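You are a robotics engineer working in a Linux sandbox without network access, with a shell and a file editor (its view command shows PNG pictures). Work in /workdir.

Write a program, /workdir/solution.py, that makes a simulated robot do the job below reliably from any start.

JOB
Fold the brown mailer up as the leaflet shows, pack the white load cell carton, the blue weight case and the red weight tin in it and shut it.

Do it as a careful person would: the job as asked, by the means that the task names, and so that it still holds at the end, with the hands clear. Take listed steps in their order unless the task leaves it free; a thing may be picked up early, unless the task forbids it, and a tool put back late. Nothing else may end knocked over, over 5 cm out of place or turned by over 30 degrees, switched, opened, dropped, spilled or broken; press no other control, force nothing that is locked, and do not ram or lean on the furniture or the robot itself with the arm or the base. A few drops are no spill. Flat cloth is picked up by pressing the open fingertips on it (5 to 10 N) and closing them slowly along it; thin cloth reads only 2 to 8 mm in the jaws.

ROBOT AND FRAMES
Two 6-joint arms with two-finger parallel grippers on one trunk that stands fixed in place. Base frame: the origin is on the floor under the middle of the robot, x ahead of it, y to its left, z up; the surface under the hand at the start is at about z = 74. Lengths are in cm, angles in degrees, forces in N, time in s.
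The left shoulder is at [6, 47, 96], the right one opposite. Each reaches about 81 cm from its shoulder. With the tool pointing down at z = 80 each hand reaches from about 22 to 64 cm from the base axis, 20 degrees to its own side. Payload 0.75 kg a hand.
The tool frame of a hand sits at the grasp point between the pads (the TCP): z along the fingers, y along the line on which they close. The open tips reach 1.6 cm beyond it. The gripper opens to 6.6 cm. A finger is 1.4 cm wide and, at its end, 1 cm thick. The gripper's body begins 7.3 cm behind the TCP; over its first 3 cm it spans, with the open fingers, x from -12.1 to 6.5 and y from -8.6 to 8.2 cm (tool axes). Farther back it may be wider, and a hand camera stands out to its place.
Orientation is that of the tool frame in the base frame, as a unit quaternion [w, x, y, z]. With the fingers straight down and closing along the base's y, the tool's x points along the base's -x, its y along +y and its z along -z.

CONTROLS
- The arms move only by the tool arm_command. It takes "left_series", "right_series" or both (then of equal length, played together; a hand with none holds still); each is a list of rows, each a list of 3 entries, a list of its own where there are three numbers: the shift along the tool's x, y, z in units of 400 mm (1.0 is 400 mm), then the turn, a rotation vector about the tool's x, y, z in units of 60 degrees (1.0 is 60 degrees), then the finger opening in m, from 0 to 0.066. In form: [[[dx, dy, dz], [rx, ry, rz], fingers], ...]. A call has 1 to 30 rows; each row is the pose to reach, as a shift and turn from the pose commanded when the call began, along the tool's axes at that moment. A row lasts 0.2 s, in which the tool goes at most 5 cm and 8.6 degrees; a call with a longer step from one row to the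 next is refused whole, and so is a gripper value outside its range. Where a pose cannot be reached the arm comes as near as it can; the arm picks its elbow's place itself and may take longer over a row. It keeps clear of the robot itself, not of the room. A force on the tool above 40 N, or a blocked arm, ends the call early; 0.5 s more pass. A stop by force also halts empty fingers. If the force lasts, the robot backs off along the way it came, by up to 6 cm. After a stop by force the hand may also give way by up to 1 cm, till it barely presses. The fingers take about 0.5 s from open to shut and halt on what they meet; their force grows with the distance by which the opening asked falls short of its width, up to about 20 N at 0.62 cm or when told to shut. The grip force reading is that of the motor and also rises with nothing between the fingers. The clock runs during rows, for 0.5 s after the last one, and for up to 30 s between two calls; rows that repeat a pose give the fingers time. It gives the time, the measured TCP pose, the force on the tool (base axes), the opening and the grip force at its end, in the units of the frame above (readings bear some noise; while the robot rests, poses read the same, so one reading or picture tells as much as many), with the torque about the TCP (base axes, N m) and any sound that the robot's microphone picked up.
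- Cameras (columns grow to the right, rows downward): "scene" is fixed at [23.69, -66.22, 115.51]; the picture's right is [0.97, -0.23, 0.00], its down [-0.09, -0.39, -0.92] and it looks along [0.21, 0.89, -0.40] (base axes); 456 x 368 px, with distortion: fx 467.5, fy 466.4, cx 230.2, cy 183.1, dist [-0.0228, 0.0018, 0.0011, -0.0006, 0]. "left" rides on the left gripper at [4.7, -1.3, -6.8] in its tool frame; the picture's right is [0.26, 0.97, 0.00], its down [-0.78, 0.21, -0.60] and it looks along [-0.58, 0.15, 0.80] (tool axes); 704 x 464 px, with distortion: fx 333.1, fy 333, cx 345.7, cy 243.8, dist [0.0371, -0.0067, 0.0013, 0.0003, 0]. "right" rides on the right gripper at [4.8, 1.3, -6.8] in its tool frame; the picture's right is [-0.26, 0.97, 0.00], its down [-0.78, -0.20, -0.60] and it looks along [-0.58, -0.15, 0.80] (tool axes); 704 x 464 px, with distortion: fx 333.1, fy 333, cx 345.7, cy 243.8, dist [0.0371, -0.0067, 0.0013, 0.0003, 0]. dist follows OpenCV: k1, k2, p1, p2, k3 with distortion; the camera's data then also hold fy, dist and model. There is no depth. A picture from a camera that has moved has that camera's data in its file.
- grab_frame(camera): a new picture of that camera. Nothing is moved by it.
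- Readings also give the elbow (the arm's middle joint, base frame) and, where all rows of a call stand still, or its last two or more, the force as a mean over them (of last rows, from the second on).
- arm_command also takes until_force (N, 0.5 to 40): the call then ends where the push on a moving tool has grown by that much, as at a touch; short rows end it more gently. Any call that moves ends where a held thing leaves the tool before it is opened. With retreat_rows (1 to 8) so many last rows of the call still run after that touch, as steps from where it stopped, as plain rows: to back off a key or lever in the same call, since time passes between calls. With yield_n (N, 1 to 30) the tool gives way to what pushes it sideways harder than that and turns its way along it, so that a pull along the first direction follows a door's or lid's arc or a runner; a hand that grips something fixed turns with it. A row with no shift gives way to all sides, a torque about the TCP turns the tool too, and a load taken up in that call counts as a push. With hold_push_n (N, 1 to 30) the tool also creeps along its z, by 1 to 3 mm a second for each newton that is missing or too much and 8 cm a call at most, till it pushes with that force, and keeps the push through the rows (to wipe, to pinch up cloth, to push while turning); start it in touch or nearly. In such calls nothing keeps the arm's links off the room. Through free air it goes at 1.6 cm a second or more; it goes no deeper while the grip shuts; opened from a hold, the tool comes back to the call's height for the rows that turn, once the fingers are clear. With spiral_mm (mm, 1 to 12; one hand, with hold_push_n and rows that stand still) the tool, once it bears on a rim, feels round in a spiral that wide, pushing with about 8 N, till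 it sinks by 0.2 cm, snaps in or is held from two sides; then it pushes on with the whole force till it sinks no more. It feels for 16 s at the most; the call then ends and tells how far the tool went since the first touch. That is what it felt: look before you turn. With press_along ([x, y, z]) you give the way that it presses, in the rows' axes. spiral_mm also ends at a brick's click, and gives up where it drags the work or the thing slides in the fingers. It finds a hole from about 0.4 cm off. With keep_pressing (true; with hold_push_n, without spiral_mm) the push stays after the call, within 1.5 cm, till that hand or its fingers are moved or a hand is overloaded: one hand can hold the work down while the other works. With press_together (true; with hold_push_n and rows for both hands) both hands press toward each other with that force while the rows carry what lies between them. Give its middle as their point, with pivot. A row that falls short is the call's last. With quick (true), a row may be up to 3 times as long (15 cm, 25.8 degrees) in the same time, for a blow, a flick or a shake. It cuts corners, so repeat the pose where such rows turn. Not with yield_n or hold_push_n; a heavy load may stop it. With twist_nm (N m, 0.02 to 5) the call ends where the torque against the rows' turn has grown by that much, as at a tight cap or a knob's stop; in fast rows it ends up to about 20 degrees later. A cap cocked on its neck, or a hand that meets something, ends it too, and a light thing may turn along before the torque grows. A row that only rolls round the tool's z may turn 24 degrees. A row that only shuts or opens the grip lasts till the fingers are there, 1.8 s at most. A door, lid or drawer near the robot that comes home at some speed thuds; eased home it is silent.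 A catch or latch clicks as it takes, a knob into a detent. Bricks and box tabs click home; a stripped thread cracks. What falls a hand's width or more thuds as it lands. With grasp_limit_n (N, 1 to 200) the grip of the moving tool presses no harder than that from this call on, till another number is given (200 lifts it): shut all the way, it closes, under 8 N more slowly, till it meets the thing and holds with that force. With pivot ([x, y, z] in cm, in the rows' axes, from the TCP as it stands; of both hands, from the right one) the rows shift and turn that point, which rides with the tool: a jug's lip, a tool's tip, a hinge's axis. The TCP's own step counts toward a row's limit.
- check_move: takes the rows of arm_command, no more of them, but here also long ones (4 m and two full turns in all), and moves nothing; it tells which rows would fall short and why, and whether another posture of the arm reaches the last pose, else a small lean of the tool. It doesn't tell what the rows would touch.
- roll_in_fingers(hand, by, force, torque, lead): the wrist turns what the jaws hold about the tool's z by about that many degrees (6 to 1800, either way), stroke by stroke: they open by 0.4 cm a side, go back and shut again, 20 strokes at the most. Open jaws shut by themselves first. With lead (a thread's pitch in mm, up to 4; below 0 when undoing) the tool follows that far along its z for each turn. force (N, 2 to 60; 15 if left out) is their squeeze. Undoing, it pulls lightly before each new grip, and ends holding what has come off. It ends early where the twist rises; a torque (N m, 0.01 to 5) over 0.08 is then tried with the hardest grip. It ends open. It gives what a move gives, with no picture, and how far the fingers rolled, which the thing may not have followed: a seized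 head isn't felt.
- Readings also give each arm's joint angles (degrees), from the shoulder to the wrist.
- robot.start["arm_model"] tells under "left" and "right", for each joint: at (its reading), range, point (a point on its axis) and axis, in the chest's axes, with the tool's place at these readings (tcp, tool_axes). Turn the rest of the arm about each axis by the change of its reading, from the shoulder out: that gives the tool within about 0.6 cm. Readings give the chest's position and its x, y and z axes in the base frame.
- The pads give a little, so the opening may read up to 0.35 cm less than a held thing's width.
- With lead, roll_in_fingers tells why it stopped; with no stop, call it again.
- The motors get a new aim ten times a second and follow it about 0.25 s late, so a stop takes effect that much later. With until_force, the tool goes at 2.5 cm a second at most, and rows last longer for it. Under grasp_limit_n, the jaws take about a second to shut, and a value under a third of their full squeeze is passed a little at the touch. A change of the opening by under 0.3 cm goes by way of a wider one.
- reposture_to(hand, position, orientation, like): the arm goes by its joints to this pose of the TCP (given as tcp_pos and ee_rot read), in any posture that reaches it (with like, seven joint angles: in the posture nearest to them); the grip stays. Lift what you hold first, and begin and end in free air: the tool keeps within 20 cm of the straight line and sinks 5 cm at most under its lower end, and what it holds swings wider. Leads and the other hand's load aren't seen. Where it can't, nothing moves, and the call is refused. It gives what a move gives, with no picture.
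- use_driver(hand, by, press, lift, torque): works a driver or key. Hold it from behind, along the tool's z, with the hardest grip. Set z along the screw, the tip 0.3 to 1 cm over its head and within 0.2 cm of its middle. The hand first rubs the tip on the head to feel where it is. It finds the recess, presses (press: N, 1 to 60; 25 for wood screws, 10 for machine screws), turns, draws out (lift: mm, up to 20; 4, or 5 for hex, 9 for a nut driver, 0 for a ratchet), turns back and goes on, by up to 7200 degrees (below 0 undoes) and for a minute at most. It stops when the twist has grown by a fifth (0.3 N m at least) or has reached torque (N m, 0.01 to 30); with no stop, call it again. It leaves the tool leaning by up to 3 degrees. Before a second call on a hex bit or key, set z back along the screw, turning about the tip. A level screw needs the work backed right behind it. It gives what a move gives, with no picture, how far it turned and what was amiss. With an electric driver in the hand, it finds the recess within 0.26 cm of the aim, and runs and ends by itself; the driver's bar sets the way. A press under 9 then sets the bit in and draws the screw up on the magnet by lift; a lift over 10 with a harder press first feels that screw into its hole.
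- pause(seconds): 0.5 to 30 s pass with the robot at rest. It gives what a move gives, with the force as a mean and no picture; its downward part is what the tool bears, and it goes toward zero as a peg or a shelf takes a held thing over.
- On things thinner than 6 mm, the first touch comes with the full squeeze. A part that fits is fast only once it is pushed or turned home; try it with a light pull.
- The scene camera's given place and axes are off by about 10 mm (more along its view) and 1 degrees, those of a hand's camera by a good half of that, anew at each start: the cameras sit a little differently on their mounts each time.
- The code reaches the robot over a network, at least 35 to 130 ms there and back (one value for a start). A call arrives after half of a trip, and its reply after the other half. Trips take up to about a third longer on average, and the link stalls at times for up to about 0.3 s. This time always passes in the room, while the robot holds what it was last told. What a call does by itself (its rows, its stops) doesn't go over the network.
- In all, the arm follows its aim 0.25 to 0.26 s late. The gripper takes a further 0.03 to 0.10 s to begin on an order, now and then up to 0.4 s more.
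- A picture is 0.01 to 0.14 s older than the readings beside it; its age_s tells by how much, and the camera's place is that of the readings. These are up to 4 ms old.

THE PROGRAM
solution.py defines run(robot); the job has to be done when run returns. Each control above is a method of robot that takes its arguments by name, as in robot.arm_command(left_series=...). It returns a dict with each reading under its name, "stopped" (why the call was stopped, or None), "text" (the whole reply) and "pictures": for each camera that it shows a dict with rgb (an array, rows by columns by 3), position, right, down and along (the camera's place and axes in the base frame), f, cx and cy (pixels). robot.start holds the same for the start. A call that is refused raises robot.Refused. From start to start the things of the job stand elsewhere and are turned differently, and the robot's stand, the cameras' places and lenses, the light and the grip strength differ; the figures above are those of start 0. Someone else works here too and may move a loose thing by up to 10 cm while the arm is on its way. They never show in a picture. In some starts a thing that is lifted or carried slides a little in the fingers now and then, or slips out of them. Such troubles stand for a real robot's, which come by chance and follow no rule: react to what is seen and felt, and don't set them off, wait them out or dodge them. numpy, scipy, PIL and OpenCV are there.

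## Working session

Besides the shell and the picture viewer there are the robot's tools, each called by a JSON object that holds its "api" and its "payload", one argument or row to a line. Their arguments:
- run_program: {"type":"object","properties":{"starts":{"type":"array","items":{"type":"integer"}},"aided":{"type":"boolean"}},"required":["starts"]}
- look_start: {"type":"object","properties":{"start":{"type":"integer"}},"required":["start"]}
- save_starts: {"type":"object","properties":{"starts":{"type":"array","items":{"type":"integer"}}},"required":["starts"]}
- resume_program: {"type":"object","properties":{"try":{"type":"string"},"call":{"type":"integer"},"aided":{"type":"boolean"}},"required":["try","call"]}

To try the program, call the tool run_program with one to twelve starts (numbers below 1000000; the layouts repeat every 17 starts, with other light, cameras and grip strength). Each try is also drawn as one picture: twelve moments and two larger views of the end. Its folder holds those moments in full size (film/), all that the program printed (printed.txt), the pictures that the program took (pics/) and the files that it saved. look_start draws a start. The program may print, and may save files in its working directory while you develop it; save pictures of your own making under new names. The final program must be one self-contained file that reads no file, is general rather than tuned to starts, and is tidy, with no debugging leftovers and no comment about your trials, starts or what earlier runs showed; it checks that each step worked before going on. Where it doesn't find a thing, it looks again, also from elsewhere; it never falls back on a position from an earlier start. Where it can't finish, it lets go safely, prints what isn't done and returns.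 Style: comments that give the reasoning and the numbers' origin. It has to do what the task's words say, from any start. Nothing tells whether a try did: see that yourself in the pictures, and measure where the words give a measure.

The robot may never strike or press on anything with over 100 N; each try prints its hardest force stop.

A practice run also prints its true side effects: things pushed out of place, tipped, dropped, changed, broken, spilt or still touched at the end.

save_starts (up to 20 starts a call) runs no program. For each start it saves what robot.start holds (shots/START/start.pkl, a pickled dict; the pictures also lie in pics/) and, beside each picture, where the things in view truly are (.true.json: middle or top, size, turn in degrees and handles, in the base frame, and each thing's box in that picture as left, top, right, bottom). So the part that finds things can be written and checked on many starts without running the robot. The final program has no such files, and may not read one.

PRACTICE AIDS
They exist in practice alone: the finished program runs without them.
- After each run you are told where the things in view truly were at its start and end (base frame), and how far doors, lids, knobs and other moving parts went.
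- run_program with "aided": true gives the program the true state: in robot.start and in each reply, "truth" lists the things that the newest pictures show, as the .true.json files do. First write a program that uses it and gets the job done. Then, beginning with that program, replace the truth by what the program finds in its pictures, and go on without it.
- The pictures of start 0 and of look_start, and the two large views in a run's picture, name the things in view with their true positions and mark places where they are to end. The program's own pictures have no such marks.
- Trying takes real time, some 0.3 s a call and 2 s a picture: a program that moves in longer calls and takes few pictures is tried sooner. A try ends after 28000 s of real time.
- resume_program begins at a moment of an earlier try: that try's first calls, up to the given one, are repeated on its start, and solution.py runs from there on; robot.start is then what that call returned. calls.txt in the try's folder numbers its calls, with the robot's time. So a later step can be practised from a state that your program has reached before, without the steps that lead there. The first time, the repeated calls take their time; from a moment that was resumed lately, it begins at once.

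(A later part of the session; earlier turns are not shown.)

```bash
cd /workdir; cat src/70_carry.py
```

```text
# ---------------------------------------------------------------------------------------------- carrying

# Where the mailer is worked on: short of the table's far side while it is flat, then clear of the near edge,
# then where both hands reach into it and round its lid, and last where the left hand reaches behind it.
WORK, FOLD, PACK, SHUT = vec(35.8, 7, 0), vec(41.5, 6.5, 0), vec(33.7, -0.5, 0), vec(35.8, 3, 5)
TURNING_ROOM = vec(0, 3, 0)  # the blank's corners swing 2.5 beyond its sides, so it is turned away from the loose parts
MIDDLE = vec(36, -3)  # both hands reach this spot with ease
LOCKED_WALL = {hand: {f'{hand} {part}': angle for part, angle in (
    ('outer', 90), ('top', 82), ('inner', 97), ('front ear', 90), ('back ear', 90))} for hand in HANDS}
OPEN_BOX = {'front': 85, 'back': 85, 'lid': -48, **LOCKED_WALL['left'], **LOCKED_WALL['right']}


class Carrier(Worker):
    """Picks the items up and puts them down."""

    def find(self, item):
        """Look where it was last seen, then wherever it is likeliest to be: within the 10 cm that someone may have
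        moved it, or else anywhere on the table, but hardly where a picture has shown bare mat or card.

        The box's walls hide what lies in it from any camera that is not straight above it.
        """
        cells, spot = self.table.cells, MIDDLE
        odds = 1.0 * (cells[..., 0] > self.table.edge) * (abs(cells) < (61, 56)).all(-1)
        if item.place is not None:
            spot = item.place[:2]
            odds += 60 * (cells[..., 0] > self.table.edge) * (np.linalg.norm(cells - spot, axis=-1) < 12)
        for _ in range(16):
            boxed = self.mailer.angles['front'] > 45 and np.linalg.norm(spot - self.mailer.place[:2]) < 8
            view = self.glance(self.mailer.place if boxed else spot, distances=(26, 38), tilt=4 if boxed else 25)
            if self.spot(item, view):
                return
            odds *= 1 - 0.95 * view.level(np.maximum(view.mat, view.card / 2), Table.LOW, Table.HIGH, 1)
            odds[np.linalg.norm(cells - spot, axis=-1) < 6] *= 0.4
            spot = cells.reshape(-1, 2)[ndimage.gaussian_filter(odds, 4, mode='constant').argmax()]
        item.place = None
        raise Snag(f'the {item.name} is nowhere to be seen')

    def spot(self, item, view):
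        """Locate the item in one view, on the table or on the floor of the box."""
        self.table.carve(view)
        item.level = 0.0
        if not item.locate([view]):
            return False
        if (abs(apply(inv(self.mailer.pose), np.r_[item.place[:2], 0])[:2]) < (5.5, 8)).all():
            item.level = CARD
            item.locate([view])
        self.table.vacate(item.points())
        return True

    def packed(self, item, slack):
        """Whether it lies between the walls, at most slack into where the tuck flap and the wings will come down."""
        if item.place is None:
            return False
        return (abs(apply(inv(self.mailer.pose), item.points())[:, :2] - (0.35, 0)) < vec(5.3, 7.5) + slack).all()

    def room(self, hand, items, poses, opening):
        """The hand's clearance as it comes down to each of the poses, these items apart."""
        q = self.arm[hand].joints(np.vstack([shift(0, 0, up) @ poses for up in (0, 3.5, 7)]))
        return self.space(hand, opening, without=items).clearance(q, ['table']).reshape(3, -1).min(0)

    def plan_carry(self, item, targets, costs, grips, least_room):
        """The hand, grip and target (a pose of the item) that leave most room at least cost, or None."""
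        plans = []
        for hand in HANDS:
            at_pick = self.room(hand, [item], item.pose() @ [grip.pose for grip in grips], item.opening)
            merit = np.minimum(at_pick, 1.5) - [grip.lean / 50 + grip.width / 4 + grip.skew / 15 for grip in grips]
            enough = len(plans) + 12
            for k in [k for k in np.argsort(-merit) if at_pick[k] > -0.1][:40]:
                at_put = self.room(hand, [item], targets @ grips[k].pose, grips[k].width + 0.6)
                turning = abs(self.arm[hand].joints(targets @ grips[k].pose)
                              - self.arm[hand].joints(item.pose() @ grips[k].pose))[:, 5]
                total = merit[k] + np.minimum(at_put, 1.5) + np.minimum(at_put, 0) - costs - turning / 400
                total[at_put < least_room] = -np.inf
                if total.max() > -np.inf:
                    plans.append((total.max(), hand, grips[k], targets[total.argmax()]))
                if len(plans) == enough:
                    break
        return max(plans, key=lambda plan: plan[0])[1:] if plans else None

    def packing_room(self, item, poses):
        """The room that a hand will have to take the item from each of the poses, beside the open box, and pack it."""
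        mailer, self.mailer = self.mailer, Mailer(PACK)
        self.mailer.angles.update(OPEN_BOX)
        slot = self.mailer.at((*item.slot[:2], CARD), turn(EZ * item.slot[2]))
        grips = np.array([grip.pose for grip in item.grips(18) if grip.width == item.packed_by])
        rooms = [np.full(len(poses), -9.0)]
        for hand in HANDS:
            at_put = np.max([self.room(hand, self.items, slot @ twist((0, 0, spin, 0, 0, 0)) @ grips,
                                       item.packed_by + 0.6) for spin in (0, 180)], 0)
            usable = grips[at_put > -0.2]
            rooms += [self.room(hand, [item], poses @ grip, item.opening)
                      for grip in usable[::max(1, len(usable) // 9)]]
        self.mailer = mailer
        return np.max(rooms, 0)

    def holds(self, hand, grip):
        slack = 0.4 + grip.skew / 20  # askew, the pads may stay on their edges; they give by up to 0.35
        return grip.width - 0.7 < self.width(hand) < grip.width + slack

    def hover(self, hand, item, grip):
        """Look closely from above, where the arm's errors are the same as at the grip, and stop just over the item."""
        expected, T = item.pose(), item.pose() @ grip.pose
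        perches = [shift(0, 0, up) @ T @ shift(back, 0, 0) for up in (8, 11, 14) for back in (3, 1, 0)]
        room = self.space(hand, 6.6).clearance(self.arm[hand].joints(np.array(perches)))
        self.fly(hand, perches[np.minimum(room, 1.5).argmax()], 6.6)
        if not self.spot(item, self.picture(hand)):
            self.find(item)
            self.stand_by(OTHER[hand])
        item.place[2] = min((item.place[2] + turn for turn in item.headings) if len(item.headings) == 2 else
                            [heading_of(expected)], key=lambda heading: abs(wrap(heading - heading_of(expected))))
        if gap(expected, item.pose())[0] > 1.2 or gap(expected, item.pose())[1] > 10:
            raise Snag(f'the {item.name} has moved')
        T = item.pose() @ grip.pose
        if gap(self.aim(hand), T)[0] > 16:
            self.fly(hand, shift(0, 0, 8) @ T)
        self.move(hand, shift(0, 0, 7) @ T, shift(0, 0, 2.3) @ T, grip=item.opening, rest=1, free=True)

    def pick(self, hand, item, grip):
        self.hover(hand, item, grip)
        if not item.covers_mat(self.picture(hand)):  # it may have been moved while the hand came down
            self.rise(hand, 6)
            self.hover(hand, item, grip)
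        self.move(hand, item.pose() @ grip.pose, pace=0.8, rest=1)
        self.jaws(hand, 0)
        if not self.holds(hand, grip):
            self.jaws(hand, item.opening)
            raise Snag(f'the fingers missed the {item.name}')

    def carry(self, item, hand, grip, target):
        self.pick(hand, item, grip)
        T, item.place = target @ grip.pose, None
        try:
            kept = (self.rise(hand, 8 if item.level else 3, 1.2) and self.holds(hand, grip)
                    and self.fly(hand, shift(0, 0, 7.5 if target[2, 3] > TABLE else 3) @ T, 0, item.cargo(grip), 2.5)
                    and self.holds(hand, grip) and self.move(hand, shift(0, 0, 0.6) @ T, pace=1.2, rest=1, free=True)
                    and self.move(hand, T, pace=0.3, rest=1))
        finally:
            under = self.tip(hand) @ inv(grip.pose)
            item.place, item.level = vec(*under[:2, 3], heading_of(under)), target[2, 3] - TABLE
        self.jaws(hand, max(grip.width, self.width(hand)) + 0.6)
        self.rise(hand, 8 if item.level else 5)
        if not kept:
            print(f'The {item.name} slipped out of the fingers; looking for it.')

    def rake(self, item):
        """Press the shut fingertips on a thing that no grip reaches, and slide it to where one has most room."""
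        taken = cKDTree(np.vstack([self.clutter(item), self.mailer.points()])[:, :2])
        rim, grips = apply(item.pose(), item.prism()), item.pose() @ [grip.pose for grip in item.grips(24)]
        apart = min(taken.query(rim[:, :2])[0].min(), 1) - 0.1
        ways = [way for way in np.c_[np.vstack([BEARINGS[::2] * length for length in (4, 7, 10)]), np.zeros(54)]
                if taken.query((rim + steps(0 * way, way, 10)[:, None])[..., :2])[0].min() > apart
                and (rim + way)[:, 0].min() > self.table.edge + 1]
        turns = [tool(*angles) for angles in itertools.product(range(0, 360, 30), range(0, 57, 8), range(90, 271, 20))]
        tips = np.array([pose((*item.place[:2], TABLE + ITEM_HEIGHT + support(R, EZ)), R) for R in turns])
        plans = []
        for hand in HANDS:
            at_start = np.minimum(self.room(hand, [item], tips, 0), 1.5)
            k = (at_start - tips[:, 2, 2]).argmax()  # the steeper, the better
            plans += [(min(self.room(hand, [item], shift(*way) @ grips, item.opening).max(), 1.5)
                       - np.linalg.norm(way) / 20, hand, tips[k], way) for way in ways
                      if min(at_start[k], self.room(hand, [item], shift(*way) @ tips[[k]], 0)[0]) > 0.3]
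        if not plans:
            raise Snag(f'no hand gets at the {item.name}')
        _, hand, T, way = max(plans, key=lambda plan: plan[0])
        self.fly(hand, shift(0, 0, 4) @ T, 0)
        T = self.touch(hand, T, 5)
        self.move(hand, shift(*way) @ T, pace=0.6, rest=1, load=unit(way) * 2 - 5 * EZ)
        item.place = item.place + way
        self.rise(hand, 5, 0.5)

    def free_places(self, item, reserved, apart):
        """Poses of the item clear of the reserved points and that far from all else, and the room they have to spare."""
        taken, barred = cKDTree(self.clutter(item)[:, :2]), cKDTree(reserved[:, :2])
        spots = np.array(list(itertools.product(np.arange(self.table.edge + 4, 60, 1.5), np.arange(-44, 57, 1.5))))
        spots = spots[(np.hypot(spots[:, 0] - 6, abs(spots[:, 1]) - 47) < 57) & (taken.query(spots)[0] > item.width / 2)
                      & (barred.query(spots)[0] > item.width / 2)]
        poses = np.array([flat_pose(*spot, heading) for spot in spots for heading in range(0, 360, 30)]).reshape(-1, 4, 4)
        rims = (item.prism()[:36] @ poses[:, :3, :3].transpose(0, 2, 1) + poses[:, None, :3, 3])[..., :2]
        room = np.minimum.reduce([taken.query(rims)[0] - apart, barred.query(rims)[0] - 1.5,
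                                  rims[..., 0] - self.table.edge - 1]).min(1)
        return poses[room > 0], np.minimum(room[room > 0], 2)

    def plan_parking(self, item, reserved, near, weight, apart, least_ease):
        """A carry to a free place; each cm from near costs weight. Ease is the room for packing it from there."""
        targets, room = self.free_places(item, reserved, apart)
        costs = np.linalg.norm(targets[:, :2, 3] - near, axis=1) * weight - room
        order = np.argsort(costs)
        order = np.r_[order[:100], order[100::max(1, len(order) // 200)]]
        if len(order) and least_ease is not None:
            ease = self.packing_room(item, targets[order])
            costs[order] -= 2 * np.clip(ease, -1, 1.2)
            order = order[ease > least_ease]
        return len(order) and self.plan_carry(item, targets[order], costs[order], item.grips(48, (0, 14, -14, 28, -28)),
                                              0.4 * (apart - 0.7))

    def park(self, item, reserved, may_rake=True):
        """Put the item down clear of the reserved points, where it will be easy to pick up.

        Where the hand that reaches it reaches no roomy place, it hands the item on by way of the middle, once.
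        A tight place, at which a finger might brush a neighbour, is the last resort.
        """
        self.stand_by(*HANDS)
        plan = self.plan_parking(item, reserved, item.place[:2], 0.04, 2.0, 0.6)
        if not plan and item not in self.relayed and np.linalg.norm(item.place[:2] - MIDDLE) > 8:
            plan = self.plan_parking(item, self.mailer.points(), MIDDLE, 0.25, 1.5, None)
            self.relayed += [item] * bool(plan)
        plan = plan or self.plan_parking(item, reserved, item.place[:2], 0.04, 0.7, -np.inf)
        if plan:
            self.carry(item, *plan)
        elif may_rake and not item.level:
            self.rake(item)
            self.find(item)
            self.park(item, reserved, False)
        else:
            raise Snag(f'there is no way to move the {item.name} aside')

    def pack(self, item):
        """Put it in its slot, or as near to it as the others allow. Far things are first brought nearer."""
        self.stand_by(*HANDS)
        x, y, heading = item.slot
        others = [other.points() for other in self.items if other is not item and self.packed(other, 1)]
        taken = cKDTree(np.vstack([(0, 0, 0), *others])[:, :2])
        targets, costs = [], []
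        for dx, dy in itertools.product((0, -0.3, 0.3, -0.7, 0.7), (0, -0.3, 0.3, -0.7, 0.7)):
            T = self.mailer.at((x + dx, y + dy, CARD), turn(EZ * heading))
            rim = apply(T, item.prism())
            extent = abs(apply(inv(self.mailer.pose), rim)[:, :2] - (0.2, 0)).max(0)
            room = min(taken.query(rim[:, :2])[0].min(), *(vec(5.05, 7.3) - extent))
            if room > 0.1:
                targets += [T @ pose((0, 0, 0), turn(EZ * spin)) for spin in item.headings]
                costs += [2.5 * math.hypot(dx, dy) - 3 * min(room, 0.35)] * len(item.headings)
        if not targets:
            raise Snag(f'there is no room in the box for the {item.name}')
        # A finger may brush a wall: the box is light and gives way.
        plan = self.plan_carry(item, np.array(targets), np.array(costs), item.grips(24), -0.45)
        if plan:
            self.carry(item, *plan)
        else:
            self.park(item, np.vstack([self.mailer.points(), apply(self.mailer.pose, cover(BEARINGS * 14, [0]))]))
```

```bash
cd /workdir; for f in 55_table 60_worker 70_carry 80_fold; do diff /tmp/src_ctx16_b/$f.py src/$f.py; done
```

```text
12a13,26
> def patches(mask):
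>     """The convex hulls of the mask's patches, and of the parts into which they fall at necks under 15 pixels wide."""
>     def disc(size):
>         return cv2.getStructuringElement(cv2.MORPH_ELLIPSE, (size, size))
> 
>     mask = cv2.morphologyEx(mask.astype(np.uint8), cv2.MORPH_CLOSE, np.ones((3, 3)))
>     yield from map(cv2.convexHull, cv2.findContours(mask, cv2.RETR_LIST, cv2.CHAIN_APPROX_SIMPLE)[0])
>     count, cores = cv2.connectedComponents(cv2.erode(ndimage.binary_fill_holes(mask).astype(np.uint8), disc(15)))
>     for k in range(1, count):
>         part = cv2.findNonZero(cv2.dilate((cores == k).astype(np.uint8), disc(17)) & mask)
>         if part is not None:
>             yield cv2.convexHull(part)
> 
> 
62,63c76
<         """The places of all blobs in the view that have this item's colour and size, each with its misfit."""
<         mask = cv2.morphologyEx((getattr(view, self.colour) > 0.5).astype(np.uint8), cv2.MORPH_CLOSE, np.ones((3, 3)))
---
>         """The places of all patches in the view that have this item's colour and size, each with its misfit."""
65,66c78
<         for contour in cv2.findContours(mask, cv2.RETR_LIST, cv2.CHAIN_APPROX_SIMPLE)[0]:
<             hull = cv2.convexHull(contour)
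---
>         for hull in patches(getattr(view, self.colour) > 0.5):
72c84
<             inside = cv2.fillConvexPoly(np.zeros_like(mask), hull, 1)
---
>             inside = cv2.fillConvexPoly(np.zeros(view.mat.shape, np.uint8), hull, 1)
90c102,103
<         found = [pair for view in views for pair in self.candidates(view) if pair[0] < 0.3]
---
>         found = [pair for view in views for pair in self.candidates(view)
>                  if pair[0] < 0.3 and pair[1][0] < FAR_LIMIT + 2]  # beyond that, it is a picture in the leaflet
26a27,31
>     def clutter(self, *without):
>         """Points on all that stands on the table but the mailer and these items."""
>         return np.vstack([self.table.points()]
>                          + [item.points() for item in self.items if item.place is not None and item not in without])
> 
28,29c33
<         points = [self.table.points()]
<         points += [item.points() for item in self.items if item.place is not None and item not in without]
---
>         points = [self.clutter(*without)]
28,29c28,29
<             odds *= 1 + 30 * (np.linalg.norm(cells - spot, axis=-1) < 12)
<         for _ in range(14):
---
>             odds += 60 * (cells[..., 0] > self.table.edge) * (np.linalg.norm(cells - spot, axis=-1) < 12)
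>         for _ in range(16):
35c35
<             odds[np.linalg.norm(cells - spot, axis=-1) < 6] *= 0.3
---
>             odds[np.linalg.norm(cells - spot, axis=-1) < 6] *= 0.4
146a147,172
>     def rake(self, item):
>         """Press the shut fingertips on a thing that no grip reaches, and slide it to where one has most room."""
>         taken = cKDTree(np.vstack([self.clutter(item), self.mailer.points()])[:, :2])
>         rim, grips = apply(item.pose(), item.prism()), item.pose() @ [grip.pose for grip in item.grips(24)]
>         apart = min(taken.query(rim[:, :2])[0].min(), 1) - 0.1
>         ways = [way for way in np.c_[np.vstack([BEARINGS[::2] * length for length in (4, 7, 10)]), np.zeros(54)]
>                 if taken.query((rim + steps(0 * way, way, 10)[:, None])[..., :2])[0].min() > apart
>                 and (rim + way)[:, 0].min() > self.table.edge + 1]
>         turns = [tool(*angles) for angles in itertools.product(range(0, 360, 30), range(0, 57, 8), range(90, 271, 20))]
>         tips = np.array([pose((*item.place[:2], TABLE + ITEM_HEIGHT + support(R, EZ)), R) for R in turns])
>         plans = []
>         for hand in HANDS:
>             at_start = np.minimum(self.room(hand, [item], tips, 0), 1.5)
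>             k = (at_start - tips[:, 2, 2]).argmax()  # the steeper, the better
>             plans += [(min(self.room(hand, [item], shift(*way) @ grips, item.opening).max(), 1.5)
>                        - np.linalg.norm(way) / 20, hand, tips[k], way) for way in ways
>                       if min(at_start[k], self.room(hand, [item], shift(*way) @ tips[[k]], 0)[0]) > 0.3]
>         if not plans:
>             raise Snag(f'no hand gets at the {item.name}')
>         _, hand, T, way = max(plans, key=lambda plan: plan[0])
>         self.fly(hand, shift(0, 0, 4) @ T, 0)
>         T = self.touch(hand, T, 5)
>         self.move(hand, shift(*way) @ T, pace=0.6, rest=1, load=unit(way) * 2 - 5 * EZ)
>         item.place = item.place + way
>         self.rise(hand, 5, 0.5)
> 
149,151c175
<         others = [other.points() for other in self.items if other is not item and other.place is not None]
<         taken = cKDTree(np.vstack([self.table.points(), *others])[:, :2])
<         barred = cKDTree(reserved[:, :2])
---
>         taken, barred = cKDTree(self.clutter(item)[:, :2]), cKDTree(reserved[:, :2])
174c198
<     def park(self, item, reserved):
---
>     def park(self, item, reserved, may_rake=True):
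184c208
<             self.relayed.append(item)
---
>             self.relayed += [item] * bool(plan)
186c210,216
<         if not plan:
---
>         if plan:
>             self.carry(item, *plan)
>         elif may_rake and not item.level:
>             self.rake(item)
>             self.find(item)
>             self.park(item, reserved, False)
>         else:
188d217
<         self.carry(item, *plan)
257d256
<         things = [self.table.points()] + [item.points() for item in self.items if item.place is not None]
261c260
<         room = cKDTree(np.vstack(things)[:, :2]).query(landings[:, :2])[0]
---
>         room = cKDTree(self.clutter()[:, :2]).query(landings[:, :2])[0]
```

```bash
cd /workdir; cat src/90_job.py; cat dev/b.sh; ls dev
```

```text
# ---------------------------------------------------------------------------------------------- the job

class Job(Closer):
    """The steps in the leaflet's order, each tried until the pictures show that it worked."""

    @property
    def seen(self):
        """Whether the mailer has been looked at since it was last worked on."""
        return self.outcomes == [{}]

    def pursue(self, aim, done, action, check, tries=4):
        """Act and check until done() holds; after a snag the hands draw back first."""
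        for _ in range(tries):
            if done():
                return
            for part in (action, check):
                try:
                    part()
                except Snag as snag:
                    print(f'While trying to {aim}: {snag}.')
                    self.draw_back()
        if not done():
            raise GiveUp(f'could not {aim}')

    def fold(self, aim, limits, action, *also):
        """Pursue a step that is done when the creases have been seen at these angles at least."""
        self.pursue(aim, lambda: self.seen and all(self.mailer.angles[name] >= least for name, least in limits.items()),
                    lambda: self.seen and action(), lambda: self.look(*also), 6)

    def draw_back(self):
        """Let go of the card and leave it the way the fingers point, which is the way they came.

        A hand lower than a side flap is long may have one leaning on it, so it leaves before the holding hand does.
        """
        for hand in sorted(HANDS, key=lambda hand: bool(self.held) and self.held.hand == hand):
            for _ in range(3):
                try:
                    if self.aim(hand)[2, 3] < TABLE + 12.5 or self.space(hand).clearance(self.arm[hand].q)[0] < 2:
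                        self.jaws(hand, self.width(hand) + 1.2 * (self.width(hand) > 0.08))
                        self.move(hand, shift(0, 0, 3) @ self.aim(hand) @ shift(0, 0, -4), pace=1)
                except Snag:
                    self.arm[hand].bias *= 0
        self.held = None

    def give_up(self):
        self.draw_back()
        for hand in HANDS:
            try:
                self.stand_by(hand)
            except Snag:
                self.draw_back()

    def lies_at(self, place, distance, angle):
        return np.less(gap(self.mailer.pose, flat_pose(*place)), (distance, angle)).all()

    def swept(self):
        """Points of the table that the blank and the fingers will pass over."""
        now, swing = self.mailer.place, wrap(-self.mailer.place[2])
        pivot = apply(flat_pose(*WORK), BLANK_CENTRE) + TURNING_ROOM
        turning = [np.r_[(pivot - turn(EZ * heading) @ BLANK_CENTRE)[:2], heading]
                   for heading in now[2] + np.linspace(0, swing, 14)]
        rim = np.vstack([PANEL_POINTS[name] for name in PANELS])[::3]
        standing = rim[rim[:, 0] < 11.5]  # the lid is in the air by the time the blank is at FOLD
        fingers = cover(np.array([(-2.5, -23), (2.5, -23), (2.5, 23), (-2.5, 23)]), [0])
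        return np.vstack([apply(flat_pose(*place), rim) for place in [now, *steps(now, turning[0], 12), *turning, WORK]]
                         + [apply(flat_pose(*place), standing) for place in steps(WORK, FOLD, 3)]
                         + [apply(flat_pose(*FOLD), fingers), apply(flat_pose(*PACK), rim[abs(rim).max(1) < 12])])

    def make_room(self):
        """Move the items that are in the blank's way, or will be out of reach once the lid stands in the air."""
        def aside(item):
            return (item.place is not None and barred.query(item.points()[:, :2])[0].min() > 1
                    and (item in moved or self.packing_room(item, item.pose()[None])[0] > 0.3))

        def park(item):
            self.park(item, swept)
            moved.append(item)

        swept, moved = self.swept(), []
        barred = cKDTree(swept[:, :2])
        for item in self.items:
            self.pursue(f'find the {item.name}', lambda: item.place is not None, lambda: None, lambda: self.find(item), 2)
        self.stand_by(*HANDS)
        for item in self.items:
            self.pursue(f'move the {item.name} aside', lambda: aside(item),
                        lambda: item.place is not None and park(item), lambda: self.find(item), 5)

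    def place_blank(self):
        self.pursue('slide the blank into place', lambda: self.lies_at(WORK, 1, 3.5), lambda: self.tow(WORK), self.look, 12)

    def back_wall(self):
        def action():
            if self.mailer.angles['back'] < 25:
                self.place_blank()
                self.fold('lift the wing', {'left wing': 28}, self.lift_wing, 'left wing')
            self.raise_back()
        self.fold('raise the back wall', {'back': 72}, action, 'back', 'lid')

    def front_wall(self):
        self.fold('raise the front wall', {'front': 72}, self.raise_front, 'front')

    def ears(self):
        for name in EAR_PUSHES:
            self.fold(f'fold in the {name}', {name: 65}, lambda: self.fold_ear(name))

    def sides(self):
        for hand in ('right', 'left'):
            self.fold(f'lock the {hand} wall', {f'{hand} outer': 75, f'{hand} inner': 70}, lambda: self.roll_side(hand))
            self.mailer.angles.update(LOCKED_WALL[hand])
            if self.heard.count('click') < 2:
                self.press_ridge(hand)
            self.slack.update(dict.fromkeys(LOCKED_WALL[hand], 0.5))

    def place_box(self, place=PACK):
        self.pursue('move the box', lambda: self.lies_at(place, 1.4, 5), lambda: self.drag(place), lambda: self.look('lid'))

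    def pack_all(self):
        """An item that will not be set right is left close to a wall in the end: the flap can nudge it aside."""
        for item in self.items:
            def check():
                self.find(item)
                self.look()
            slacks = iter((0, 0, 0, 0.2, 0.4, 0.6, 0.6, 0.6))
            self.pursue(f'pack the {item.name}', lambda: self.packed(item, next(slacks)),
                        lambda: item.place is not None and self.pack(item), check, 7)

    def lid_flaps(self):
        self.place_box()
        self.look('lid', 'tuck')
        self.fold('crease the tuck flap', {'tuck': 60}, self.crease_tuck, 'tuck', 'lid', 'right wing')
        self.fold('crease the right wing', {'right wing': 60}, lambda: self.crease_wing('right'), 'lid', *WINGS)
        self.fold('crease the left wing', {'left wing': 60}, lambda: self.crease_wing('left'), 'lid', 'left wing')

    def wings(self):
        self.fold('stand the lid up', {'lid': -12}, self.raise_lid, 'lid', *WINGS)
        self.place_box(SHUT)
        self.fold('get the wings into the box', {'lid': 36}, self.lower_wings, 'lid', 'tuck')

    def close(self):
        """The last degrees of the lid hide between the walls, so they are felt; that it stays down is seen."""
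        def action():
            felt[:] = [self.press_lid() if self.mailer.angles['lid'] > 74 else self.shut()]

        felt = [False]
        self.pursue('shut the lid', lambda: felt[0] and self.seen and self.mailer.angles['lid'] > 79,
                    lambda: self.seen and action(), lambda: self.look('lid'), 7)
        self.stand_by(*HANDS)

    def begin(self):
        self.pursue('find the flat blank', lambda: len(self.sightings) > 7, self.survey, lambda: None, 3)

    def regauge(self):
        """Calibrate again on the blank where it now lies, since that is where the fine work is done."""
        before = len(self.sightings)
        self.pursue('calibrate the arms', lambda: len(self.sightings) > before + 3, lambda: self.gauge(4), lambda: None, 3)


def run(robot):
    job = Job(robot)
    stages = [('find the blank', job.begin), ('clear the table', job.make_room), ('place the blank', job.place_blank),
              ('calibrate', job.regauge), ('raise the back wall', job.back_wall), ('raise the front wall', job.front_wall),
              ('fold the ears in', job.ears), ('lock the side walls', job.sides), ('move the box', job.place_box),
              ('pack the three things', job.pack_all), ("crease the lid's flaps", job.lid_flaps),
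              ('get the wings in', job.wings), ('shut the lid', job.close)]
    for k, (_, stage) in enumerate(stages):
        try:
            stage()
        except (GiveUp, Snag) as reason:
            job.give_up()
            print(f'Stopped: {reason}. Not done: {", ".join(name for name, _ in stages[k:])}.')
            return
    print('The mailer is folded, packed and shut.')
#!/bin/bash
# usage: b.sh [ckpt.pkl ...] < script      (dev build: src + hooks + script)
cd /workdir
{ cat src/[0-9]*.py; echo "STATES=["; for f in "$@"; do echo "'$(base64 -w0 $f)',"; done; echo "]"; cat dev/hooks.py; cat; } > solution.py
python -c "import ast;ast.parse(open('solution.py').read())"
for f in "$@"; do python -c "import pickle,numpy;print('$f resume at',pickle.load(open('$f','rb'))['n'])"; done
true
b.sh
base.py
cal4.pkl
cal_004_start4.pkl
cal_045_start10.pkl
cal_045_start14.pkl
cal_045_start3.pkl
carve.py
clr.py
collect.py
core0.py
core1.py
cr.py
ed.py
ends.py
exp1.py
exp2.py
exp_common.py
fing.py
fing2.py
fit4.pkl
flat0.py
geo.py
hooks.py
kitc.py
lag.py
lay.py
lay17.py
lg.sh
lid2.py
lid3.py
lidtest.py
m.py
maps.py
mk.sh
mont.py
off.py
old_60_job.py
rect.py
selfc.py
sl.sh
steps.py
sw.py
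t1.py
t2.py
t3.py
t4.py
t5.py
t6.py
t7.py
t8.py
t9.py
tmp.pkl
top.py
tv.py
vt.py
```

```bash
cd /workdir; ls runs/091_start172 runs/092_start172; cat runs/091_start172/printed.txt | tail -20; cat dev/off.py; cat dev/hooks.py | head -120
```

```text
runs/091_start172:
calls.txt
ck_survey.pkl
film
film.png
log.txt
map.png
pics
printed.txt
solution.py

runs/092_start172:
calls.txt
film
film.png
log.txt
pics
printed.txt
solution.py
UP could not move the white load cell carton aside
real 448

import glob,pickle,time
exec(''.join(open(f).read() for f in sorted(glob.glob('/workdir/src/[0-9]*.py')))); STATES=[]; exec(open('/workdir/dev/hooks.py').read())
Item.covers_mat=lambda s,v: True
class Fake:
    Refused=ValueError
    def __init__(s): s.start=pickle.load(open('/workdir/shots/4/start.pkl','rb')); s.t=0; s.n=0
    def arm_command(s,**k):
        s.n+=1; s.t+=.5+.2*max(len(v) for v in k.values()); return {**s.start,'text':'','stopped':None,'time_s':s.t}
    def pause(s,seconds): s.t+=seconds; return {**s.start,'time_s':s.t}
    def reposture_to(s,**k): return s.start
class Dry(Job):
    "kinematics only: everything works as planned"
    closed=0.3
    def joints(s,h): return s.arm[h].q
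    def tip(s,h): return s.aim(h)
    def width(s,h): return s.arm[h].grip or s.closed
    def holds(s,h,g): return True
    def touch(s,h,T,f): return _touch(s,h,T,f)
    def pinch_wall(s,*a):
        s.closed=1; T=super().pinch_wall(*a); return T
    def release(s,*h): super().release(*h)
    def look(s,*n):
        s.mailer.angles.update(s.outcomes[0]); s.outcomes=[{}]
        s.best_view([OTHER[s.held.hand]] if s.held else HANDS,np.r_[1,1,3,[12 if k in n else 1 for k in CREASES]],np.r_[.2,.2,.8,np.full(16,4.)])
    def picture(s,h): return None
    def spot(s,i,v): return True
    def find(s,i): pass
    def fly(s,h,T,grip=None,*a,**k):
        g=s.arm[h].grip if grip is None else grip; c=s.space(h,g).clearance(s.arm[h].joints(T))[0]
        if c<1.0: print('     tight fly',h,round(c,1),traceback.extract_stack()[-2].name)
        return super().fly(h,T,grip,*a,**k)
    def play(s,series,free=False):
        for h,rows in series.items():
            m=joint_margin(s.arm[h].joints(np.array([r.pose for r in rows]))).min()
            if m<2: print('     margin',h,round(m,1),[f.name for f in traceback.extract_stack()[-4:-1]])
        return super().play(series,free)
    def roomiest(s,hand,options,stages):
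        room=np.min([s.space(hand,g,c).clearance(s.arm[hand].joints(np.array([p(o) for o in options])),('table','things')) for p,g,c in stages],0); print('     room',hand,room.round(1))
        return super().roomiest(hand,options,stages)
def offline(place,items=(),**ang):
    w=Dry(Fake()); w.mailer=Mailer(place); LONG={v:k for k,v in SHORT.items()}; w.mailer.angles.update({LONG[k]:v for k,v in ang.items()})
    w.lens=np.array([[333,0,345.7],[0,333,243.8],[0,0,1]]); w.size=(704,464); w.table.solid[:]=False; w.table.mat[2:]=True; w.table.solid[:2,7:34,:35]=True
    for it,p in zip(w.items,items): it.place=vec(*p)
    for h in HANDS: w.arm[h].q=solve(h,STAND_BY[h]); w.arm[h].command=STAND_BY[h]
    return w
BOX=dict(front=84,back=84,**{s+k:90 for s in 'LR' for k in('outer','top','inner','fear','bear')})

# ======================= DEV HOOKS
import pickle,base64,time,traceback
np.set_printoptions(suppress=True,linewidth=170,precision=2)
CAL={'left':([0.48,-0.1,-0.64-0.25,-1.23,2.44,-0.71],[-0.21,0.14,-0.29,0.53,-0.11,-0.08-0.2]),'right':([0.54,0.63,-0.71-0.12,-1.22,-1.33,1.99],[0.46,-0.11,-0.46,-0.54,0.17,0.27])}
NAMES={'front wall':'front','back wall':'back','lid':'lid','tuck flap':'tuck'}
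for _s in HANDS: NAMES.update({_s+' '+a:_s+' '+b for a,b in(('front ear','front ear'),('back ear','back ear'),('outer wall','outer'),('wall top','top'),('inner wall','inner'),('lid wing','wing'))})
SHORT={k:(k if ' ' not in k else k[0].upper()+k.split(' ',1)[1].replace('front ','f').replace('back ','b')) for k in CREASES}
class Spy:
    def __init__(s,r,n=0): s.r=r; s.n=n; s.start=r.start; s.Refused=r.Refused; s.ang={}; s.things={}; s.place=None; s.tilt=0; s.seen=set(); s.upd(r.start); s.pics=0; s.pt=0
    def upd(s,r):
        s.seen=set()
        for t in r.get('truth') or []:
            s.things[t['name']]=t
            if t['name']=='brown mailer': s.place=vec(*t['centre'][:2],wrap(t['yaw']+90)); s.tilt=t['tilt']
            elif 'now' in t and t['name'][13:] in NAMES: s.ang[NAMES[t['name'][13:]]]=t['now']; s.seen.add(NAMES[t['name'][13:]])
    def __getattr__(s,k):
        def f(**kw):
            s.n+=1; s.pics+=k=='grab_frame'; t=time.time(); r=getattr(s.r,k)(**kw); s.upd(r); s.pt+=(time.time()-t)*(k=='grab_frame')
            extra=[l for l in r['text'].split('\n') if l.strip() and not l.startswith(('time_s','left_','right_','chest','left joints','right joints','picture','taken','stops so far'))]
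            if extra: print('   !!',s.n,[e.replace('stopped in ','').replace('the force on the tool passed its limit','FORCE').replace('the held thing left the tool','left')[:54] for e in extra])
            return r
        return f
def say(w,label,h,keys=''):
    r=w.reply; s=w.robot; M=w.mailer.pose
    print(f"{r['time_s']:4.0f} {label:8s}",h[0],(inv(M)@w.tip(h))[:3,3].round(1),'e',(M[:3,:3].T@(w.tip(h)-w.aim(h))[:3,3]).round(1),'F',np.round(r[h+'_force']).astype(int),'g',round(w.width(h),2),round(r[h+'_gripper_force']),'o',np.round(r[OTHER[h]+'_force']).astype(int),'dM',None if s.place is None else (s.place-w.mailer.place).round(1),s.tilt,' '.join(f"{SHORT[k]}{'=' if k in s.seen else '~'}{v:.0f}" for k,v in s.ang.items() if SHORT[k] in keys.split()))
def sync(w):
    w.robot.grab_frame(camera='scene'); w.mailer.place=w.robot.place.copy(); w.mailer.angles.update(w.robot.ang)
def ckpt(w,name):
    d={k:v for k,v in w.__dict__.items() if k not in('robot','reply')}
    pickle.dump(dict(n=w.robot.n,ang=w.robot.ang,d=pickle.dumps(plain(d))),open(f'ck_{name}.pkl','wb')); print('CKPT',name,w.robot.n,'t',round(w.reply['time_s']),'pics',w.robot.pics,'cpu',round(time.process_time()))
def plain(o):
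    if isinstance(o,dict): return {k:plain(v) for k,v in o.items()}
    if isinstance(o,list): return [plain(v) for v in o]
    if type(o).__name__ in('Sighting','Hold'): return ('#',type(o).__name__,tuple(o))
    if type(o).__name__ in('Arm','Mailer','Item','Table'): return ('@',type(o).__name__,plain(o.__dict__))
    return o
def unplain(o):
    if isinstance(o,dict): return {k:unplain(v) for k,v in o.items()}
    if isinstance(o,list): return [unplain(v) for v in o]
    if isinstance(o,tuple) and len(o)==3 and isinstance(o[0],str):
        if o[0]=='#': return globals()[o[1]](*o[2])
        if o[0]=='@': x=object.__new__(globals()[o[1]]); x.__dict__.update(unplain(o[2])); return x
    return o
def resume(cls,robot):
    if not STATES or robot.start['time_s']<1: return cls(Spy(robot))
    st=min((pickle.loads(base64.b64decode(x)) for x in STATES),key=lambda st:sum(abs(unplain(pickle.loads(st['d']))['arm'][h].q-Hands(robot).joints(h)).sum() for h in HANDS)); w=cls(Spy(robot,st['n'])); w.robot.ang={**st['ang'],**w.robot.ang}; w.__dict__.update(unplain(pickle.loads(st['d']))); upgrade(w); return w
def upgrade(w):
    w.__dict__.setdefault('relayed',[]); w.__dict__.setdefault('rolled',None)
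    if w.table.mat.shape!=Table().mat.shape:
        t=Table(); n=w.table.mat.shape[1]; t.mat[:,:n]=w.table.mat; t.solid[:,:,:n]=w.table.solid; w.table=t
    for a in w.arm.values(): a.__dict__.setdefault('gains',None)
    for i in w.items: i.packed_by=i.length if i.length<6 else i.width
def items_line(w):
    out=[]
    for it in w.items:
        t=w.robot.things.get(it.name)
        out.append(f"{it.colour} {None if it.place is None else np.round(it.place,1)}"+('' if t is None or it.place is None else f" err{np.round(it.place[:2]-t['centre'][:2],1)}"))
    return ' '.join(out)
_look,_recognise,_touch=Worker.look,recognise,Worker.touch
SHARES=[]; DOUBT=[]
def recognise(m,v,g,s):
    d,sh=_recognise(m,v,g,s); SHARES.append(round(sh,2)); DOUBT[:]=[d]; return d,sh
def look(w,*names):
    SHARES.clear(); moved=set(names)|{k for o in w.outcomes for k in o}; v=_look(w,*names); s=w.robot; m=w.mailer
    bad=[k for k in CREASES if k in moved or (k in s.seen and abs(s.ang[k]-m.angles[k])>6)]
    print(f"  {w.reply['time_s']:4.0f} #{s.n} look",''.join(x.hand[0] for x in v),[float(x) for x in SHARES],DOUBT[0][:3].round(1),m.place.round(1),'' if s.place is None else (m.place-s.place).round(1),' '.join(f"{SHORT[k]} {m.angles[k]:.0f}"+(f"({DOUBT[0][3+CREASES.index(k)]:.0f})" if k in names else '')+(f"/{s.ang[k]:.0f}" if k in s.seen else '') for k in bad)); return v
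def touch(w,h,T,f):
    R=_touch(w,h,T,f); print(f"   touch {h[0]} rise {R[2,3]-T[2,3]:.2f} e",(w.tip(h)-R)[:3,3].round(1),'Fz',round(w.reply[h+'_force'][2])); return R
Worker.look,Worker.touch=look,touch
def draw_table(w,name='map.png'):
    t=w.table; h=np.logical_and.accumulate(t.solid).sum(0); im=np.dstack([h*50,h*50+t.mat*60,h*50]).clip(0,255).astype(np.uint8); im=cv2.resize(im,None,fx=6,fy=6,interpolation=cv2.INTER_NEAREST)
    for P,c in [(w.mailer.points(),(60,140,220))]+[(i.points(),(0,0,255)) for i in w.items if i.place is not None]:
        for p in P: cv2.circle(im,(int((p[1]-t.LOW[1]+.5)*6),int((p[0]-t.LOW[0]+.5)*6)),1,c,-1)
    cv2.line(im,(0,int((t.edge-20)*6)),(2000,int((t.edge-20)*6)),(255,0,0)); cv2.imwrite(name,im[::-1,::-1])
STAGES='survey make_room place_blank regauge back_wall front_wall ears sides place_box pack_all lid_flaps wings close'.split()
_carry=Job.carry
def carry(w,item,hand,grip,target):
    print(f'   carry {item.colour} {hand} lean {grip.lean} skew {grip.skew} w {grip.width}',item.place.round(1),'->',target[:2,3].round(1),round(heading_of(target))); _carry(w,item,hand,grip,target)
Job.carry=carry
_find=Job.find
def find(w,item): _find(w,item); print('   found',items_line(w).split(item.colour)[1][:44])
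Job.find=find
def stages(robot,first='survey',last='close',prep=None):
    w=resume(Job,robot); t=time.time()
    if prep: prep(w)
    try:
        for name in STAGES[STAGES.index(first):STAGES.index(last)+1]:
            getattr(w,name)()
            if name=='survey': print('mailer',w.mailer.place.round(2),len(w.sightings),len(w.rests),'edge',w.table.edge,items_line(w)); draw_table(w)
            ckpt(w,name)
    except Exception: print(traceback.format_exc()[-900:])
    print('real',round(time.time()-t),'pic time',round(w.robot.pt)); return w

def trace(method,keys,shot='scene'):
    "print the state after every play() inside that method"
    f=getattr(Job,method)
    def g(w,*a,**k):
        def play(series,free=False):
            names=[x.name for x in traceback.extract_stack()]
            try: return Hands.play(w,series,free)
            finally:
                if 'fly' not in names and 'touch' not in names:
                    h=list(series)[0]; say(w,[n for n in names[:-1] if n not in('work','move','jaws','rise')][-1][:6],h,keys)
        def look(*n):
            v=Worker.look(w,*n); w.robot.grab_frame(camera=shot); return v
        w.play=play; w.look=look; w.robot.grab_frame(camera=shot)
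        try: return f(w,*a,**k)
        finally: del w.play,w.look
    setattr(Job,method,g)
def load(path):
    st=pickle.load(open(path,'rb')); w=Dry(Fake()); w.__dict__.update(unplain(pickle.loads(st['d']))); upgrade(w); return w

def quiet(f):
    "run(robot) with its prints in log.txt"
    def run(robot):
        import sys; out=sys.stdout; sys.stdout=open('log.txt','w',buffering=1)
        try: f(robot)
        except Exception: print(traceback.format_exc()[-700:])
        sys.stdout=out; print(open('log.txt').read()[-60:])
```

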